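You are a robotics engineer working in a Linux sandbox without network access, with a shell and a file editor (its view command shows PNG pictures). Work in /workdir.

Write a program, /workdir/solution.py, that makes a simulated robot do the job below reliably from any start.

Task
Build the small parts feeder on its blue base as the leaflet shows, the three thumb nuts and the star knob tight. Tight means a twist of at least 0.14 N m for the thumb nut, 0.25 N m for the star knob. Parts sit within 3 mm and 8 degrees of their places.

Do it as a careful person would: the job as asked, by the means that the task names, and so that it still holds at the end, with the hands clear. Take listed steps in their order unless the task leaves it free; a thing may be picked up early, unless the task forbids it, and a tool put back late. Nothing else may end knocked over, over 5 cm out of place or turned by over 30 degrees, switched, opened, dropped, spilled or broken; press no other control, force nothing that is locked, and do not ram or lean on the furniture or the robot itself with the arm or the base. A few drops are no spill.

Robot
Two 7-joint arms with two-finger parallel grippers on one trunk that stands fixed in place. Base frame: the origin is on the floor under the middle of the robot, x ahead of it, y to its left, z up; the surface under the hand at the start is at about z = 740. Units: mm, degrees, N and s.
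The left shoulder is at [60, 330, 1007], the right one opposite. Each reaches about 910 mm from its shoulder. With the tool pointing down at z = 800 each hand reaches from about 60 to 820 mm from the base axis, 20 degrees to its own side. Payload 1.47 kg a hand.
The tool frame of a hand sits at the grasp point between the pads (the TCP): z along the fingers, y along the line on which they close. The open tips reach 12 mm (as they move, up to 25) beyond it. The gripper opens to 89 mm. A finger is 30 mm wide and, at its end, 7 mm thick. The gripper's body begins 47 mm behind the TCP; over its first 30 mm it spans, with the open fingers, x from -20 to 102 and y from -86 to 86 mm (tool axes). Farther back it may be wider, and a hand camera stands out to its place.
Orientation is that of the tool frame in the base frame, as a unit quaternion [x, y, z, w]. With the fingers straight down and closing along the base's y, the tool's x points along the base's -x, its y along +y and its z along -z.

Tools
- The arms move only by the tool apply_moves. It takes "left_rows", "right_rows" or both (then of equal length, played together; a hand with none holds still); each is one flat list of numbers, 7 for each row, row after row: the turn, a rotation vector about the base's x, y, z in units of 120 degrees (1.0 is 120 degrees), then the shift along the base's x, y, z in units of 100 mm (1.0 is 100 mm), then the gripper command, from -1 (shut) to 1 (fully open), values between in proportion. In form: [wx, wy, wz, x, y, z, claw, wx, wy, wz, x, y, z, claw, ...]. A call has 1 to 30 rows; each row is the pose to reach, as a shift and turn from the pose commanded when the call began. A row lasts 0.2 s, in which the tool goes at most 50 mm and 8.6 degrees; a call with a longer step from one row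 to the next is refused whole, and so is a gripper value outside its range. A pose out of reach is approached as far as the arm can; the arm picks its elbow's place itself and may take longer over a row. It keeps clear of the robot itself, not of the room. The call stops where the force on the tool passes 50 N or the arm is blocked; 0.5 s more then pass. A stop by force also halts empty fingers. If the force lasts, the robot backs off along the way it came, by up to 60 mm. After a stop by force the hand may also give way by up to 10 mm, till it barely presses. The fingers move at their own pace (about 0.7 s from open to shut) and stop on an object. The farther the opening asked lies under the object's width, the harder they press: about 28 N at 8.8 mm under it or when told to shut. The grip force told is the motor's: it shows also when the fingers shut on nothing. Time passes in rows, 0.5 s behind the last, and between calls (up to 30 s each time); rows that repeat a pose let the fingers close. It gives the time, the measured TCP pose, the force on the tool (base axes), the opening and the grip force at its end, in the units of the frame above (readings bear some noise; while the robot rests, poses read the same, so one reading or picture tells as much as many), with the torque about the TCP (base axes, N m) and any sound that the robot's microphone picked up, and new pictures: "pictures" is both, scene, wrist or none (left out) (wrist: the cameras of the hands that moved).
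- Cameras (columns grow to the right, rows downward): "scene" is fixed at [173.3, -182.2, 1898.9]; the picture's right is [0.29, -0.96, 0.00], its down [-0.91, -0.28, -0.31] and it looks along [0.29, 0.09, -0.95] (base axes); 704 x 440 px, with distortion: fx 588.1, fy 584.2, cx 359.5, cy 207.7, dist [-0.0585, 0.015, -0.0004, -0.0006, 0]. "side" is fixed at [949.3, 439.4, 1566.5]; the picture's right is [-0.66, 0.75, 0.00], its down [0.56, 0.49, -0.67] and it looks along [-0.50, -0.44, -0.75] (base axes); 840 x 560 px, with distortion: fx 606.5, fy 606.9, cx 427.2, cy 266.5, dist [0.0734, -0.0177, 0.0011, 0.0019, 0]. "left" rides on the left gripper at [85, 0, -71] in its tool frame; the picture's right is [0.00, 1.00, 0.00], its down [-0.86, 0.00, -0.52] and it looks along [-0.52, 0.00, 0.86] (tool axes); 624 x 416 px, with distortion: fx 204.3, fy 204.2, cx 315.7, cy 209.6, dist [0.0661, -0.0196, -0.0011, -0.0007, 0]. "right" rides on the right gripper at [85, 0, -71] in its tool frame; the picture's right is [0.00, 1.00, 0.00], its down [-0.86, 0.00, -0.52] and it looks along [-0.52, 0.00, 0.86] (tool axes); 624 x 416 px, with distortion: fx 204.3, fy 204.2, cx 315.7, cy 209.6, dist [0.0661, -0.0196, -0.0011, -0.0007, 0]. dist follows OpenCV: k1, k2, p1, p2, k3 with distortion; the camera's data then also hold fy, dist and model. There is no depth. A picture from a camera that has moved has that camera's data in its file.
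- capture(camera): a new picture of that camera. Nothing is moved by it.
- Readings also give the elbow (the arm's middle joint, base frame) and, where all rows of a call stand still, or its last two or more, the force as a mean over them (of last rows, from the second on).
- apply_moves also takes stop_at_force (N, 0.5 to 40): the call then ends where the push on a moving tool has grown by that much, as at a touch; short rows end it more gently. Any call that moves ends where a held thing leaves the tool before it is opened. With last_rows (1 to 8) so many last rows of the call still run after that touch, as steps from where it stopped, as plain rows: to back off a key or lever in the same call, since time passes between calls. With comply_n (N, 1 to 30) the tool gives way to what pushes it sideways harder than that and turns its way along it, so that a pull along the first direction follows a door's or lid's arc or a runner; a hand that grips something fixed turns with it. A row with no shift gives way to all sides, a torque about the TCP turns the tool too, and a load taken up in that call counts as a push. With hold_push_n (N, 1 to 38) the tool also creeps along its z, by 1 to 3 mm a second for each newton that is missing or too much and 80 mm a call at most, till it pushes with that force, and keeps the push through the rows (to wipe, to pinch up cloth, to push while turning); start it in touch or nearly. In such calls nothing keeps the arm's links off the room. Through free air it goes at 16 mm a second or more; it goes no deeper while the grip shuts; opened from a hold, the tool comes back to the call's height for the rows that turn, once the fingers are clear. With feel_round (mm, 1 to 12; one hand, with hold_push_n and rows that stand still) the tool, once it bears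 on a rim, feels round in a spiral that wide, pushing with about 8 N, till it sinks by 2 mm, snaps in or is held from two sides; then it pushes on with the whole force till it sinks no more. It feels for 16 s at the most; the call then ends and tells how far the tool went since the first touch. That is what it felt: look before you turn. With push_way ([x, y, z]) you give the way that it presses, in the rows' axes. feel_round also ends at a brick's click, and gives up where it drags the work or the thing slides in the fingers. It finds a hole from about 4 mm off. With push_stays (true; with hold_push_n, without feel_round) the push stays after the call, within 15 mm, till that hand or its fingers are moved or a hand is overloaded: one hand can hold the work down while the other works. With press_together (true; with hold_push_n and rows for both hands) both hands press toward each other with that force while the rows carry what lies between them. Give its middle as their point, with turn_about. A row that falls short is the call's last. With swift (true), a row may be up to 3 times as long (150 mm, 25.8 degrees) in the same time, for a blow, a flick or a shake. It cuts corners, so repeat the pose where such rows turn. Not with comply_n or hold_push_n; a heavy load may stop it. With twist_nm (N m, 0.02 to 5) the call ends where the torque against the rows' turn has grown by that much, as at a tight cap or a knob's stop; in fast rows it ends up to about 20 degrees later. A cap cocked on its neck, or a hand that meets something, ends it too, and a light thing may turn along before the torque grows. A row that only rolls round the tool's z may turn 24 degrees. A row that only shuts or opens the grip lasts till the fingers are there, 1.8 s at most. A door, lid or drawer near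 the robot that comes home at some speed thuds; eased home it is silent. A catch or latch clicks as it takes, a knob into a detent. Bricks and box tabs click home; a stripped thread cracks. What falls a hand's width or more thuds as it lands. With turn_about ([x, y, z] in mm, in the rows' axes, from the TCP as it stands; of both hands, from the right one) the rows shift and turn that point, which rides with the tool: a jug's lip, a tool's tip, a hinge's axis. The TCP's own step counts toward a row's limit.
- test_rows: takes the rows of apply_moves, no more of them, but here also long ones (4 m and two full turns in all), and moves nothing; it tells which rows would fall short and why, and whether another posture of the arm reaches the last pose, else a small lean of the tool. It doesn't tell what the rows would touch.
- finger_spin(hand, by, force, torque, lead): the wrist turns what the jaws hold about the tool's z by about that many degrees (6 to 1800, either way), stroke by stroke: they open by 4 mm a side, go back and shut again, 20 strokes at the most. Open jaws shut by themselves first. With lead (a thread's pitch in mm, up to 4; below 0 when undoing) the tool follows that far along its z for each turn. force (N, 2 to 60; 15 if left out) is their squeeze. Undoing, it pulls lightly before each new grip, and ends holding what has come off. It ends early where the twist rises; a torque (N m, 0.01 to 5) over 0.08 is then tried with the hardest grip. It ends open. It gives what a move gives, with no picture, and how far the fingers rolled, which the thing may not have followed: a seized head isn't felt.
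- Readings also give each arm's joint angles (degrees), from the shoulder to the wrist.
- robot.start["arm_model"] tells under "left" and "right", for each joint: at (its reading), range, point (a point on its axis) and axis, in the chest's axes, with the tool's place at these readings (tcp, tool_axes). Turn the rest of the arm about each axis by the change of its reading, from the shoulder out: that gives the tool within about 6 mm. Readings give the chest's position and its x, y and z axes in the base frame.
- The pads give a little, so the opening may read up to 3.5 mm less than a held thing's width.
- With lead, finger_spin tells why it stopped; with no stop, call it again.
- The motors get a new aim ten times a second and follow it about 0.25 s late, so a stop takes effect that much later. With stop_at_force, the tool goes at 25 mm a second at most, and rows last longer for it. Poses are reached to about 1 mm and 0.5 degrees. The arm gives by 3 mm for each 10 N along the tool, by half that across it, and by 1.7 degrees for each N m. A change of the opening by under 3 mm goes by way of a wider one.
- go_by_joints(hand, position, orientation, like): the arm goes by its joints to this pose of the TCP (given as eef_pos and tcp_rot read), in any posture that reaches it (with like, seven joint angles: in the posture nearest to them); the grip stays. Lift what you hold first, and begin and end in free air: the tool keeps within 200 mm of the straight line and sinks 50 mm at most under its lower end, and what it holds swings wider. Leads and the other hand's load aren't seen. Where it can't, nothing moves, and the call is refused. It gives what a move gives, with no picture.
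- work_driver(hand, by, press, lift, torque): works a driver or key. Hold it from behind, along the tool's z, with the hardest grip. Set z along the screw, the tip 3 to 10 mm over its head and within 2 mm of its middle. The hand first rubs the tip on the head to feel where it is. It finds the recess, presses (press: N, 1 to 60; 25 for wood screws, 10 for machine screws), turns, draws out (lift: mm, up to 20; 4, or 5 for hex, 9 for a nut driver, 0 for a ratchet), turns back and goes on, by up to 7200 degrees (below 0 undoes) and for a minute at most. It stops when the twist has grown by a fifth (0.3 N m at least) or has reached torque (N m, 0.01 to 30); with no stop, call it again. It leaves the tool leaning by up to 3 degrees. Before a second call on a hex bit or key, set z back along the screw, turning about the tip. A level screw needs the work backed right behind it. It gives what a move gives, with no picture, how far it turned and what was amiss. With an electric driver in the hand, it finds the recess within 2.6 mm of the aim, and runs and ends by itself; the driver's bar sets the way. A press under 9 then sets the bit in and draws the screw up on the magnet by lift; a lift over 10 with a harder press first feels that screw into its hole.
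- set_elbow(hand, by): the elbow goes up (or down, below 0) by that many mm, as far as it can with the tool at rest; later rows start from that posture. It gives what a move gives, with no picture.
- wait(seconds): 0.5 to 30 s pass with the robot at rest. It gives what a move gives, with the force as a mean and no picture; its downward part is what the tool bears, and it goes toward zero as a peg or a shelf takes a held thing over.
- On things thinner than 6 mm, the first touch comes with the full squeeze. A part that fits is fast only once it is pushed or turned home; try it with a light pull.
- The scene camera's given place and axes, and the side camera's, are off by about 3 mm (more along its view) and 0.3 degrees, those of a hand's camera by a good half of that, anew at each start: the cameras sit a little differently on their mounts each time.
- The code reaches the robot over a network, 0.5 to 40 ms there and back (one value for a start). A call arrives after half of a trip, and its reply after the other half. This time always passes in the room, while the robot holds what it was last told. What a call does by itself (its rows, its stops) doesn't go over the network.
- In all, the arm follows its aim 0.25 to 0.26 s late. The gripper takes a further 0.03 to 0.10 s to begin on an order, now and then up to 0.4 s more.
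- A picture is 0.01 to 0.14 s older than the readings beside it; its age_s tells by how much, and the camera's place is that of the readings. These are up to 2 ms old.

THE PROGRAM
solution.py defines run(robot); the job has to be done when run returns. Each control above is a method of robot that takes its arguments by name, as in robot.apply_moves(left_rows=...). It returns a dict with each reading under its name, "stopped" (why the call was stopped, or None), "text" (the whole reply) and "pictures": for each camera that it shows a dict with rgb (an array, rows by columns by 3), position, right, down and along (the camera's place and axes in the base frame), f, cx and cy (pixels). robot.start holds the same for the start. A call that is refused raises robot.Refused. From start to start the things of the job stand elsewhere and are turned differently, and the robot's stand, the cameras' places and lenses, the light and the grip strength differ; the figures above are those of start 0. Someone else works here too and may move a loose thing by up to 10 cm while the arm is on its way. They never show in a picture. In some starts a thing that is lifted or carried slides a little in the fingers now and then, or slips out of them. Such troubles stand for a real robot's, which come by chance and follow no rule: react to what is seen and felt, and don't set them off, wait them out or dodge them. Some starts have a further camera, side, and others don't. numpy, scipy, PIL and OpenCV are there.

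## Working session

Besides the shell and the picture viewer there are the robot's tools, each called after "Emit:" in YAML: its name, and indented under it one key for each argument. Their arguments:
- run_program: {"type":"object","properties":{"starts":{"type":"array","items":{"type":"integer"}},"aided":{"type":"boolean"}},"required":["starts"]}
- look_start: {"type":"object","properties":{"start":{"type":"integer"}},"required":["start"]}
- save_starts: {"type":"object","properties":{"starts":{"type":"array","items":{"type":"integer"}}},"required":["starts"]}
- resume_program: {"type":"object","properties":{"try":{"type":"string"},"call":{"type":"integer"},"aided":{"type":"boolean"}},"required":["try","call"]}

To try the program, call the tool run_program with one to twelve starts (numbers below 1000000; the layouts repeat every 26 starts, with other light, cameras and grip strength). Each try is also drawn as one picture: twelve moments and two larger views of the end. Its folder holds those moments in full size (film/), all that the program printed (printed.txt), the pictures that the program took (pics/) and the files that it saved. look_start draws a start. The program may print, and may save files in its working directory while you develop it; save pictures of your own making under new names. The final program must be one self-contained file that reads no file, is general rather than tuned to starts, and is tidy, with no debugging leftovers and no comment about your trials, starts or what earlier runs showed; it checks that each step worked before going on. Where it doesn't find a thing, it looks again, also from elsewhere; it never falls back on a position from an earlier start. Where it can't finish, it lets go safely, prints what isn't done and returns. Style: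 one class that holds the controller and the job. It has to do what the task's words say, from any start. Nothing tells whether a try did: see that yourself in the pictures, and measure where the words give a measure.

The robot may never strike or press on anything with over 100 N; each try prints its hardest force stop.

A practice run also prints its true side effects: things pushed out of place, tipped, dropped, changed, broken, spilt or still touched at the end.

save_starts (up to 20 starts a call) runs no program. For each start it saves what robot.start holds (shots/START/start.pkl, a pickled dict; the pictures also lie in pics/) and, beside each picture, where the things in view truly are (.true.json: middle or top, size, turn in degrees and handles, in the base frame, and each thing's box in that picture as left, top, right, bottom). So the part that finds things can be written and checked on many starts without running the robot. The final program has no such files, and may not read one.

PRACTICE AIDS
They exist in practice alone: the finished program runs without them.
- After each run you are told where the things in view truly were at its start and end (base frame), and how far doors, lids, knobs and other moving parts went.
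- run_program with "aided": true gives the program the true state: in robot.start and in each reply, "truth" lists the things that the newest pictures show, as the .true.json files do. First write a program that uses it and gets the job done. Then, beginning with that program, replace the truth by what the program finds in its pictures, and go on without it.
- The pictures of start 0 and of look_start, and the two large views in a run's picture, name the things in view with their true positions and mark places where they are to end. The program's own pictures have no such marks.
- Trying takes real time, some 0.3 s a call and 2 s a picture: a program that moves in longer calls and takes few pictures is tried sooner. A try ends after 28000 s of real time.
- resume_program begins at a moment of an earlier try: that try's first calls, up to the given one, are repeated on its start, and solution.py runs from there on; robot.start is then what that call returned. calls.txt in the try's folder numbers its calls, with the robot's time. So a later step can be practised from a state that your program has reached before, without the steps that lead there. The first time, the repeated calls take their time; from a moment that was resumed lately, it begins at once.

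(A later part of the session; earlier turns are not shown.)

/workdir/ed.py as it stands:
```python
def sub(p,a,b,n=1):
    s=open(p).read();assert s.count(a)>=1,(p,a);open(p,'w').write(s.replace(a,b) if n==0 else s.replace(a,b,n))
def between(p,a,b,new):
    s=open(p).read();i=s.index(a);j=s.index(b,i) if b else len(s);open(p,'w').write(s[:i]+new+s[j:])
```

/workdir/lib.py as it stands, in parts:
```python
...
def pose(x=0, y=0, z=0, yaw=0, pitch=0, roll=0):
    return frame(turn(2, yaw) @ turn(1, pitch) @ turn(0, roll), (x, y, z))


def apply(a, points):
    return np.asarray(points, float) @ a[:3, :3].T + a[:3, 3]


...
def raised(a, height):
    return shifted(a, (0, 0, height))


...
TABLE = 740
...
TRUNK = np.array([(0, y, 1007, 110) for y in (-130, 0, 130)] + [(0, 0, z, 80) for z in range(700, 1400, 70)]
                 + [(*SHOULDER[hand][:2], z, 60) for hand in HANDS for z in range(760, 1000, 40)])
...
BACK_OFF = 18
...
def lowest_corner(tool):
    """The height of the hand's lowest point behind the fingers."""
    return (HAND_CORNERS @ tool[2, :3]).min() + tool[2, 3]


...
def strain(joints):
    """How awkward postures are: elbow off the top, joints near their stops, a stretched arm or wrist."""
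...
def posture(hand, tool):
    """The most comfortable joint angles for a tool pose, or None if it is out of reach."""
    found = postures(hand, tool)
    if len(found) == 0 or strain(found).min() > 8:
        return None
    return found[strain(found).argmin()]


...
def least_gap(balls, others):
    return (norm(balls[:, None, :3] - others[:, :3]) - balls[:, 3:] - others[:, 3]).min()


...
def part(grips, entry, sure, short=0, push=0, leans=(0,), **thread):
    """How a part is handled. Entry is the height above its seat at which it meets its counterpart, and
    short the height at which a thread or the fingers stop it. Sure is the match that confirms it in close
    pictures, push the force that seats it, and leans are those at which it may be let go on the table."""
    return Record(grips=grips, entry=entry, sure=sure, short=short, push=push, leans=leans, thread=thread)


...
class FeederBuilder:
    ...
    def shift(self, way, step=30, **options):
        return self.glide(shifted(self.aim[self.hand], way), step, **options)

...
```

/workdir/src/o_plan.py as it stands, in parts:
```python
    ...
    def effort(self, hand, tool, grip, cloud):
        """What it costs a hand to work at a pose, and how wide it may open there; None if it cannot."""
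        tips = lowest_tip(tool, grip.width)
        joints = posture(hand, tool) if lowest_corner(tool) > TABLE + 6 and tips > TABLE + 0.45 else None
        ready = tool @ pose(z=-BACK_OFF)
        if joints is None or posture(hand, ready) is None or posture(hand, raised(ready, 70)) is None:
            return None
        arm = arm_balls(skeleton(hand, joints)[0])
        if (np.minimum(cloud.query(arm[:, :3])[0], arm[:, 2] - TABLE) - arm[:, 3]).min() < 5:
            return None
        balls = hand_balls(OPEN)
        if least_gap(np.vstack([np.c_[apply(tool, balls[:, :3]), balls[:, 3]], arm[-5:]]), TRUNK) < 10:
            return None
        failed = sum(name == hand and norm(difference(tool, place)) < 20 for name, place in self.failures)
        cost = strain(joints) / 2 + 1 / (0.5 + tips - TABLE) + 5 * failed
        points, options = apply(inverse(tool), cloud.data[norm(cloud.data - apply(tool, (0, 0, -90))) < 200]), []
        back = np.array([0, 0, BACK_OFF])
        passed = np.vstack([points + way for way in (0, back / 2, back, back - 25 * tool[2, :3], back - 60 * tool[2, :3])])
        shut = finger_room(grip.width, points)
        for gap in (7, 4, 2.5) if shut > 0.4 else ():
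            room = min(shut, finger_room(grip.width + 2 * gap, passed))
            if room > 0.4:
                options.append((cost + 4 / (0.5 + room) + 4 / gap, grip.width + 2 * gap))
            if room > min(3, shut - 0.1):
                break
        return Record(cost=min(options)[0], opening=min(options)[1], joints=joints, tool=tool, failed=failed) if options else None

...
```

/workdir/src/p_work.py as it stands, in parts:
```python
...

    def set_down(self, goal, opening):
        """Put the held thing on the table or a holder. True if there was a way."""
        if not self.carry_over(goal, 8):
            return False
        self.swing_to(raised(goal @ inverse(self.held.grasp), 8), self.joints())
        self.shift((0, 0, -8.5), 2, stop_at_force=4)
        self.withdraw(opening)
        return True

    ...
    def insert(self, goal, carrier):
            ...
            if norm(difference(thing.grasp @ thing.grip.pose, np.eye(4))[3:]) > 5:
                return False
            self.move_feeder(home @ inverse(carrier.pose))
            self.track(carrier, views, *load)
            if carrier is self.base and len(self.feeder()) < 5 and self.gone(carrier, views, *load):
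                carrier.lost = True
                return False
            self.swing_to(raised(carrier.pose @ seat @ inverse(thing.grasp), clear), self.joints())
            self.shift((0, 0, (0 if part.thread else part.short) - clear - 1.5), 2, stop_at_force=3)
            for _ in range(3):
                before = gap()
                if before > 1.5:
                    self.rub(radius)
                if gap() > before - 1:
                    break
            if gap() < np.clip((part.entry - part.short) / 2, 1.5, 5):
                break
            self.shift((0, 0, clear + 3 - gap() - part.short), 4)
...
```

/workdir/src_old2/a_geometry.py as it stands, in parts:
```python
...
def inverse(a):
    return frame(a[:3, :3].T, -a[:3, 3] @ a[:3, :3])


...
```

```bash
cd /workdir && export OMP_NUM_THREADS=1 OPENBLAS_NUM_THREADS=1 && python3 - <<'EOF'
from ed import *
sub('src/o_plan.py','''        joints = posture(hand, tool) if lowest_corner(tool) > TABLE + 6 and tips > TABLE + 0.45 else None
        ready = tool @ pose(z=-BACK_OFF)
        if joints is None or posture(hand, ready) is None or posture(hand, raised(ready, 70)) is None:
            return None
''','''        joints = posture(hand, tool) if lowest_corner(tool) > TABLE + 6 and tips > TABLE + 0.45 else None
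        ready = tool @ pose(z=-BACK_OFF)
        if joints is None or posture(hand, ready) is None or posture(hand, raised(ready, 70)) is None:
            return None
''')
sub('src/o_plan.py','''        if least_gap(np.vstack([np.c_[apply(tool, balls[:, :3]), balls[:, 3]], arm[-5:]]), TRUNK) < 10:
            return None
''','''        from_trunk = least_gap(np.vstack([np.c_[apply(tool, balls[:, :3]), balls[:, 3]], arm[-5:]]), TRUNK)
        if from_trunk < 10:
            return None
''')
sub('src/o_plan.py','''        cost = strain(joints) / 2 + 1 / (0.5 + tips - TABLE) + 5 * failed
''','''        cost = strain(joints) / 2 + 1 / (0.5 + tips - TABLE) + max(40 - from_trunk, 0) / 5 + 5 * failed
''')
sub('src/p_work.py','''    def set_down(self, goal, opening):''','''    def lower(self, goal, beyond):
        """Lower the held thing until it touches, a little beyond a goal at the most, whether it has slid or not."""
        end = min((goal @ tool)[2, 3] for tool in (inverse(self.held.grasp), self.held.grip.pose)) - beyond
        self.shift((0, 0, end - self.aim[self.hand][2, 3]), 2, stop_at_force=3)

    def set_down(self, goal, opening):''')
sub('src/p_work.py','''        self.shift((0, 0, -8.5), 2, stop_at_force=4)
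''','''        self.lower(goal, 0.5)
''')
sub('src/p_work.py','''            self.shift((0, 0, (0 if part.thread else part.short) - clear - 1.5), 2, stop_at_force=3)
''','''            self.lower(raised(goal, 0 if part.thread else part.short), 1.5)
''')
EOF
cat z3.py; python3 z3.py $(ls runs | grep -E "^01[0-5]_") | cut -c1-260
```

```text
# drops and slides
from lg import *
for run in sys.argv[1:]:
    L=load(run);T=open(f'runs/{run}/trace.txt').read().split('\n');pick=None
    for l in T:
        if ' pick ' in l and 'True' in l: pick=l
        if ' lose ' in l:
            i=int(l.split()[1][1:]);e=L[i-1];h=e['k'].get('hand') or ('left' if 'left_rows' in e['k'] else 'right');r=e['r'];name=l.split('lose ')[1].split('[')[0]
            after=[(x['centre'],x['tilt']) for e2 in L[i:i+8] if e2['n']=='capture' for x in e2['r'].get('truth') or [] if x['name'].endswith(name) and norm(np.array(x['centre'][:2])-r[h+'_eef_pos'][:2])<130][:1]
            print(run,i,name,e['n'][:5],'dt %.1f'%(r['t']-float(pick.split()[0])),r[h+'_eef_pos'],'o',r[h+'_opening'],str(r['stopped'])[:70],'thud' in r['text'],after)
    del L
011_start0 513 thumb nut apply dt 43.3 [605.4, -412.7, 886.2] o 10.4 None False [([637.0, -411.0, 748.0], 180)]
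011_start0 557 thumb nut apply dt 105.4 [637.2, -407.3, 882.6] o 0.0 stopped in row 4 (right hand): the held thing left the tool; the comma False [([656.0, -416.0, 747.0], 0)]
011_start0 1066 centre cone go_by dt 2.5 [532.5, -54.5, 968.1] o 0.0 stopped (right hand): the held thing left the tool; the commanded pose True []
011_start4 623 thumb nut go_by dt 3.3 [394.7, 99.8, 900.3] o 0.0 stopped (right hand): the held thing left the tool; the commanded pose False [([414.0, 157.0, 818.0], 31)]
011_start7 414 thumb nut apply dt 252.7 [371.9, -127.4, 892.5] o 0.1 None False [([365.0, -128.0, 756.0], 180)]
011_start7 577 drive cover apply dt 226.8 [599.1, 318.5, 953.1] o 0.0 stopped in row 4 (left hand): the held thing left the tool; the comman False [([541.0, 310.0, 784.0], 0)]
011_start7 714 feeder bowl apply dt 71.5 [582.7, -12.0, 968.6] o 9.0 None False [([512.0, -30.0, 892.0], 11)]
012_start4 315 thumb nut apply dt 46.6 [298.8, -208.3, 881.5] o 0.0 None False [([298.0, -210.0, 755.0], 0)]Traceback (most recent call last):
  File "/workdir/z3.py", line 4, in <module>
    L=load(run);T=open(f'runs/{run}/trace.txt').read().split('\n');pick=None
  File "/workdir/lg.py", line 6, in load
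    L=[];f=open(f'/workdir/runs/{d}/log.pkl','rb')
           ~~~~^^^^^^^^^^^^^^^^^^^^^^^^^^^^^^^^^^^
FileNotFoundError: [Errno 2] No such file or directory: '/workdir/runs/013_start4/log.pkl'
```

```bash
cd /workdir && ls && wc -l src/*.py
```

```text
ba.py
ba0.py
boot.py
boot0.pkl
boot1.pkl
build.py
caltest.py
collect_main.py
dbg1.py
dev_tail.py
ds.py
e1.py
ed.py
ei.py
es.py
es2.py
ev.py
exp_curve.py
exp_push.py
fit0.py
fit1.py
fit2.pkl
fit2.py
fit3.py
fit4.pkl
fit4.py
fit5.pkl
fit5.py
fit6.py
geo.py
leaf.py
learn.py
lg.py
lib.py
lib0.py
mock.py
mon.log
mon.sh
mont.py
o1.txt
o2.txt
ortho.py
pics
plantest.py
resume.py
runs
short.py
shots
show1.py
solution.py
speed.py
src
src_old1
src_old2
src_old3
src_old4
src_old5
start0
sv.py
t1.py
t2.py
t3.py
t4.py
t5.py
t6.py
t7.py
tr.py
tv.py
v
vdev.py
x1.py
x10.py
x11.py
x12.py
x2.py
x3.py
x4.py
x5.py
x6.py
x7.py
x8.py
x9.py
y1.py
y2.py
y3.py
y4.py
y5.py
y6.py
y7.py
z1.py
z2.py
z3.py
   359 src/a_geometry.py
   140 src/b_arm.py
   166 src/c_camera.py
   342 src/d_search.py
   175 src/e_job.py
   187 src/m_motion.py
   207 src/n_look.py
   110 src/o_plan.py
   297 src/p_work.py
  1983 total
```

```bash
cd /workdir && cat src/p_work.py
```

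```text
    # ------------------------------------------------------------ handling

    def pick(self, thing, move):
        """Take a thing and lift it clear. True if it is in the hand."""
        self.use(move.hand)
        tool = move.take.tool
        ready = tool @ pose(z=-BACK_OFF)
        if not self.travel(self.hover_over(ready)):
            return False
        quality, shown = self.match(thing, [self.snap()])
        if shown > 0.3 and quality < 0.15:
            return False
        for other in self.things:
            other.checked = False
        self.claw[self.hand] = move.take.opening
        self.glide(raised(ready, 10))
        arrived = self.glide(ready, 5, stop_at_force=8)
        if arrived:
            self.settle(ready, 1.2)
            if self.shift(tool[:3, 2] * BACK_OFF, 5, stop_at_force=8):
                self.settle(tool, 0.8)
            arrived = norm(self.tool()[:3, 3] - tool[:3, 3]) < 2.5
        if arrived:
            slide = apply(inverse(self.tool()), apply(thing.pose, move.grip.point)) - apply(inverse(move.grip.pose), move.grip.point)
            self.set_claw(0)
        if not (arrived and self.holding(move.grip)):
            self.withdraw(move.take.opening)
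            return False
        self.held, thing.grip = thing, move.grip
        thing.grasp = thing.taken = shifted(inverse(move.grip.pose), slide * (1, 0, 1))
        self.shift((0, 0, 12), 4, stop_at_force=25)
        self.rise()
        return True

    def withdraw(self, opening):
        """Open the hand and draw it back into free air."""
        if self.held:
            self.held.pose, self.held = self.tool() @ self.held.grasp, None
        self.set_claw(opening)
        self.shift(-self.tool()[:3, 2] * BACK_OFF, 8)
        self.rise()

    def carry_over(self, goal, height):
        """Bring the held thing to a height above a pose. True if there was a way."""
        tool = raised(goal @ inverse(self.held.grasp), height)
        if not self.travel(self.hover_over(raised(tool, -15))):
            return False
        self.sight()
        tool = raised(goal @ inverse(self.held.grasp), height)
        self.glide(raised(tool, 12))
        self.glide(tool, 5, stop_at_force=4)
        return True

    def sight(self):
        """Correct the held thing's pose in the hand by a new view; it may have slid down or tipped. Gives the view."""
        thing, view, tool = self.held, self.snap(), self.tool()
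        model, fingers, by_rim = thing.model, view.covers[:8], thing.grip.width < 5
        start, pivot = tool @ thing.taken, frame(thing.grip.pose[:3, :3], thing.grip.point)
        down = unit(tool[:3, 1] * tool[2, 1] - (0, 0, 1))
        tilts = range(-12, 13, 3)
        trials = np.array([shifted(start, slide * down) @ pivot @ pose(pitch=pitch, roll=roll) @ inverse(pivot)
                           for slide in np.arange(-3, 20, 1.5) for pitch in tilts for roll in (tilts if by_rim else [0])])

        def fit(seed, across, along):
            leeway = (across, 0.3, along, 3 if by_rim else 0.3, 1, 0.3)
            return refine(model, seed, [view], (4, 3, 2, 1.5, 1, 0.7), leeway, fingers, pivot=pivot)

        places = [fit(seed, 1.5, 0.3) for seed in [start, *distinct(model, trials, rate(model, trials, [view], 1), 5, 3)]]
        slid = fit(start, 0.3, 3)
        if (start @ pivot - slid @ pivot)[2, 3] > 1.5:
            places[0] = slid
        totals, shown = np.transpose([judge(model, place, [view], fingers) for place in places])
        best = totals.argmax() if totals.max() > max(1.4 * totals[0] + 0.22 * shown[0], 0.6 * shown[0]) else 0
        thing.grasp = inverse(tool) @ places[best]
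        if best:
            thing.taken = thing.grasp
        return view

    def lower(self, goal, beyond):
        """Lower the held thing until it touches, a little beyond a goal at the most, whether it has slid or not."""
        end = min((goal @ tool)[2, 3] for tool in (inverse(self.held.grasp), self.held.grip.pose)) - beyond
        self.shift((0, 0, end - self.aim[self.hand][2, 3]), 2, stop_at_force=3)

    def set_down(self, goal, opening):
        """Put the held thing on the table or a holder. True if there was a way."""
        if not self.carry_over(goal, 8):
            return False
        self.swing_to(raised(goal @ inverse(self.held.grasp), 8), self.joints())
        self.lower(goal, 0.5)
        self.withdraw(opening)
        return True

    def rub(self, radius):
        """Slide the held part about under a light push, out along a spiral and back, so that it drops into its seat."""
        share = np.arange(1, 31) / 30
        size, angle = radius * np.minimum(1.3 * np.sin(np.pi * share), 1), 7 * np.pi * share
        start = self.aim[self.hand] @ self.held.grasp
        path = [start @ pose(r * np.cos(a), r * np.sin(a), yaw=r / 2 * np.sin(1.6 * a)) for r, a in zip(size, angle)]
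        self.send([place @ inverse(self.held.grasp) for place in path], hold_push_n=4, push_way=[0, 0, -1])

    def insert(self, goal, carrier):
        """Bring the held part down into its seat. True if it went in."""
        thing, part = self.held, PARTS[self.held.name]
        home, seat, clear = carrier.pose, inverse(carrier.pose) @ goal, part.entry + 3
        if not self.carry_over(goal, clear + 2):
            return False

        def gap():
            return (self.tool() @ thing.grasp)[2, 3] - goal[2, 3] - part.short

        for radius in (1.3, 1.8, 2.3, 3, 1.8, 4):
            views, load = [self.sight()], moved(thing.model.solids, self.tool() @ thing.grasp)
            if norm(difference(thing.grasp @ thing.grip.pose, np.eye(4))[3:]) > 5:
                return False
            self.move_feeder(home @ inverse(carrier.pose))
            self.track(carrier, views, *load)
            if carrier is self.base and len(self.feeder()) < 5 and self.gone(carrier, views, *load):
                carrier.lost = True
                return False
            self.swing_to(raised(carrier.pose @ seat @ inverse(thing.grasp), clear), self.joints())
            self.lower(raised(goal, 0 if part.thread else part.short), 1.5)
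            for _ in range(3):
                before = gap()
                if before > 1.5:
                    self.rub(radius)
                if gap() > before - 1:
                    break
            if gap() < np.clip((part.entry - part.short) / 2, 1.5, 5):
                break
            self.shift((0, 0, clear + 3 - gap() - part.short), 4)
        else:
            return False
        if part.push:
            self.stay(4, hold_push_n=part.push, push_way=[0, 0, -1])
            self.shift((0, 0, 0.3 * part.push))
        return True

    def free_roll(self, tool, opening, cloud):
        """The least and the greatest roll that the open hand can make at a pose, 150 degrees apart at the most."""
        def free(roll):
            return (abs(self.joints()[6] + SIDE[self.hand] * roll) < 165
                    and finger_room(opening, apply(inverse(tool @ pose(yaw=roll)), cloud.data)) > 3)

        low, high = (way * len(list(itertools.takewhile(free, way * np.arange(1, 16)))) for way in (-10, 10))
        low = max(low, min(-70, high - 150))
        return low, min(high, low + 150)

    def tighten(self, goal, tight, squeeze):
        """Start the held nut or knob on its thread and run it down stroke by stroke. Once it is snug, slow strokes with
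        the hardest grip draw it tight; while the fingers slip, less margin is asked of each. True if it bears the twist."""
        thing, hand, cloud = self.held, self.hand, self.cloud()
        start, opening = self.tool() @ thing.grasp, np.ptp(thing.model.corners[:, 0]) + 8
        yaw = bearing(self.tool()[:3, 1]) - 90
        tool = pose(*(start + goal)[:2, 3] / 2, (goal @ thing.grip.pose)[2, 3], yaw=yaw) @ DOWN
        low, high = self.free_roll(tool, opening, cloud)

        def stroke(closed, end, step, limit):
            self.claw[hand] = opening
            self.roll_to(tool @ pose(yaw=low), 23)
            self.claw[hand] = closed
            turned = self.roll_to(raised(tool, -0.6) @ pose(yaw=end), step, twist_nm=limit)
            tool[:2, 3] += np.clip(np.multiply(self.reading[f"{hand}_wrist_force"][:2], 0.06), -0.5, 0.5)
            return not turned and self.holding(thing.grip)

        rolls = [*range(0, low, -8), *range(low, high + 1, 8)]
        self.send([start @ pose(yaw=-roll) @ inverse(thing.grasp) for roll in rolls], hold_push_n=4, push_way=[0, 0, -1])
        thing.pose, self.held, rounds = goal, None, 0
        self.set_claw(opening)
        self.swing_to(tool @ pose(yaw=rolls[-1]), self.joints())
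        for _ in range(6000 // (high - low + 20)):
            if stroke(thing.grip.width - squeeze, high, 23, 0.1):
                rounds += 1
                if any(stroke(0, min(high, low + 70), 4, margin * tight) for margin in (1.4, 1.3, 1.2, 1.12, 1.05)):
                    return True
            if rounds == 3 or not self.holding(thing.grip):
                break
        return False

    def seated(self, thing, step):
        """Whether a thing's pose is that of a step's seat; if so it is noted as built in."""
        seat = self.named(step.carrier)[0].pose @ step.seat
        off = difference(thing.pose, nearest_alike(thing.model, seat, thing.pose))
        square = norm(off[3:5]) < 1 + 60 / thing.model.radius and (abs(off[5]) < 6 or PARTS[thing.name].thread)
        if square and norm(off[:2]) < 2.2 and abs(off[2]) < 2:
            thing.pose, thing.step = shifted(seat @ pose(yaw=off[5]), (*off[:2], 0)), step
        return thing.step is not None

    def verify(self, steps, things):
        """Look whether parts sit in the seats of their steps."""
        views = self.look_at(things[0], 2) if len(things) == 1 else self.look_at(self.base, 3)
        self.track(self.named(steps[0].carrier)[0], views)
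        for step, thing in zip(steps, things):
            others, thing.step = self.solids(thing), None
            places = [polish(thing.model, thing.pose, views, others, tumbled) for tumbled in (False, True)]
            thing.pose, thing.quality = likeliest(thing.model, places, views, others)
            if thing.quality < 0.5 * PARTS[thing.name].sure or not self.seated(thing, step):
                self.locate(thing)
                self.seated(thing, step)

    # ------------------------------------------------------------ the job

    def loose(self):
        return [thing for thing in self.things[1:] if thing.name in PARTS and thing.step is None]

    def on_feeder(self, thing):
        return norm(apply(inverse(self.base.pose), apply(thing.pose, thing.model.cloud))[:, :2]).min() < 84

    def choose(self, step):
        """The thing to handle next for a step, the part itself or what is in its way; its seat, if it
        is to go there; and the move for it. None if nothing can be gripped."""
        seat = self.named(step.carrier)[0].pose @ step.seat
        parts = sorted((thing for thing in self.loose() if thing.name == step.name),
                       key=lambda thing: (not self.on_feeder(thing), lean(thing.pose) > 9, norm(thing.pose[:3, 3] - seat[:3, 3])))
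        intruders = [thing for thing in self.loose() if self.on_feeder(thing) and thing is not parts[0]]
        options = [(thing, None) for thing in intruders] + [(thing, seat) for thing in parts]
        for thing, goal in options:
            if move := self.plan(thing, goal):
                return thing, goal, move
        for thing, goal in options:
            for other in sorted(self.loose(), key=lambda other: norm(other.pose[:3, 3] - thing.pose[:3, 3]))[1:4]:
                if move := self.plan(thing, goal, other) and self.plan(other, None):
                    return other, None, move
        for thing, _ in options:
            thing.lost = True
        return None

    def plan(self, thing, goal, *but):
        """A move that takes a thing to its seat if there is one; else to a better place on the table, or None."""
        fit = None if goal is None else self.plan_fit(thing, goal, *but)
        return fit if fit and fit.take.failed < 2 else self.plan_rest(thing, *but) or fit

    def lost(self):
        return [thing for thing in [self.base] + self.loose() if thing.lost]

    def advance(self, step):
        """Make one move toward a step of the leaflet."""
        while self.lost():
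            self.use(self.nearest_hand(self.lost()[0].pose))
            self.locate(self.lost()[0])
        if step.name == "drive plate":
            springs = self.named("spring pack")
            self.verify([spring.step for spring in springs], springs)
        if step is not self.open_steps()[0] or not (choice := self.choose(step)):
            return
        thing, goal, move = choice
        self.use(move.hand)
        self.locate(thing)
        if self.lost() or not (move := self.plan(thing, goal)):
            return
        origin, thread = thing.pose, PARTS[thing.name].thread
        if not self.pick(thing, move):
            self.failures.append((move.hand, move.take.tool))
        elif move.fits and self.insert(move.goal, self.named(step.carrier)[0]):
            tight = thread and self.tighten(move.goal, **thread)
            self.withdraw(move.leave.opening)
            thing.pose = move.goal
            self.verify([step], [thing])
            if thread and norm(thing.pose[:2, 3] - move.goal[:2, 3]) < 4 and not (tight and thing.step):
                thing.step = None
                raise RuntimeError(f"the {thing.name} does not run down tight on its thread")
        elif move.fits or not self.set_down(move.goal, move.leave.opening):
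            self.failures.append((move.hand, move.leave.tool))
            self.rise()
            if not self.set_down(origin, move.take.opening):
                raise RuntimeError(f"there is no free way for the {thing.name}")

    def open_steps(self):
        return [step for step in STEPS if not any(thing.step is step for thing in self.things)]

    def build(self):
        tries = []
        try:
            self.survey()
            while steps := self.open_steps():
                tries.append(steps[0])
                if sum(step is steps[0] for step in tries) > 12:
                    raise RuntimeError(f"the {steps[0].name} would not go in")
                try:
                    self.advance(steps[0])
                except InterruptedError:
                    self.withdraw(self.opening() + 14)
        except (RuntimeError, self.robot.Refused) as trouble:
            print(f"Stopped: {trouble}. Not done: {', '.join(step.name for step in self.open_steps())}.")
            self.let_go()
        self.travel(PARK[self.hand])

    def let_go(self):
        """Lower what is in the hand until something bears it, and leave it there."""
        thing, self.held = self.held, None
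        if thing:
            self.shift((0, 0, TABLE - lowest(thing.model, self.tool() @ thing.grasp)), 4, stop_at_force=4)
            self.withdraw(self.opening() + 14)


def run(robot):
    FeederBuilder(robot).build()
```

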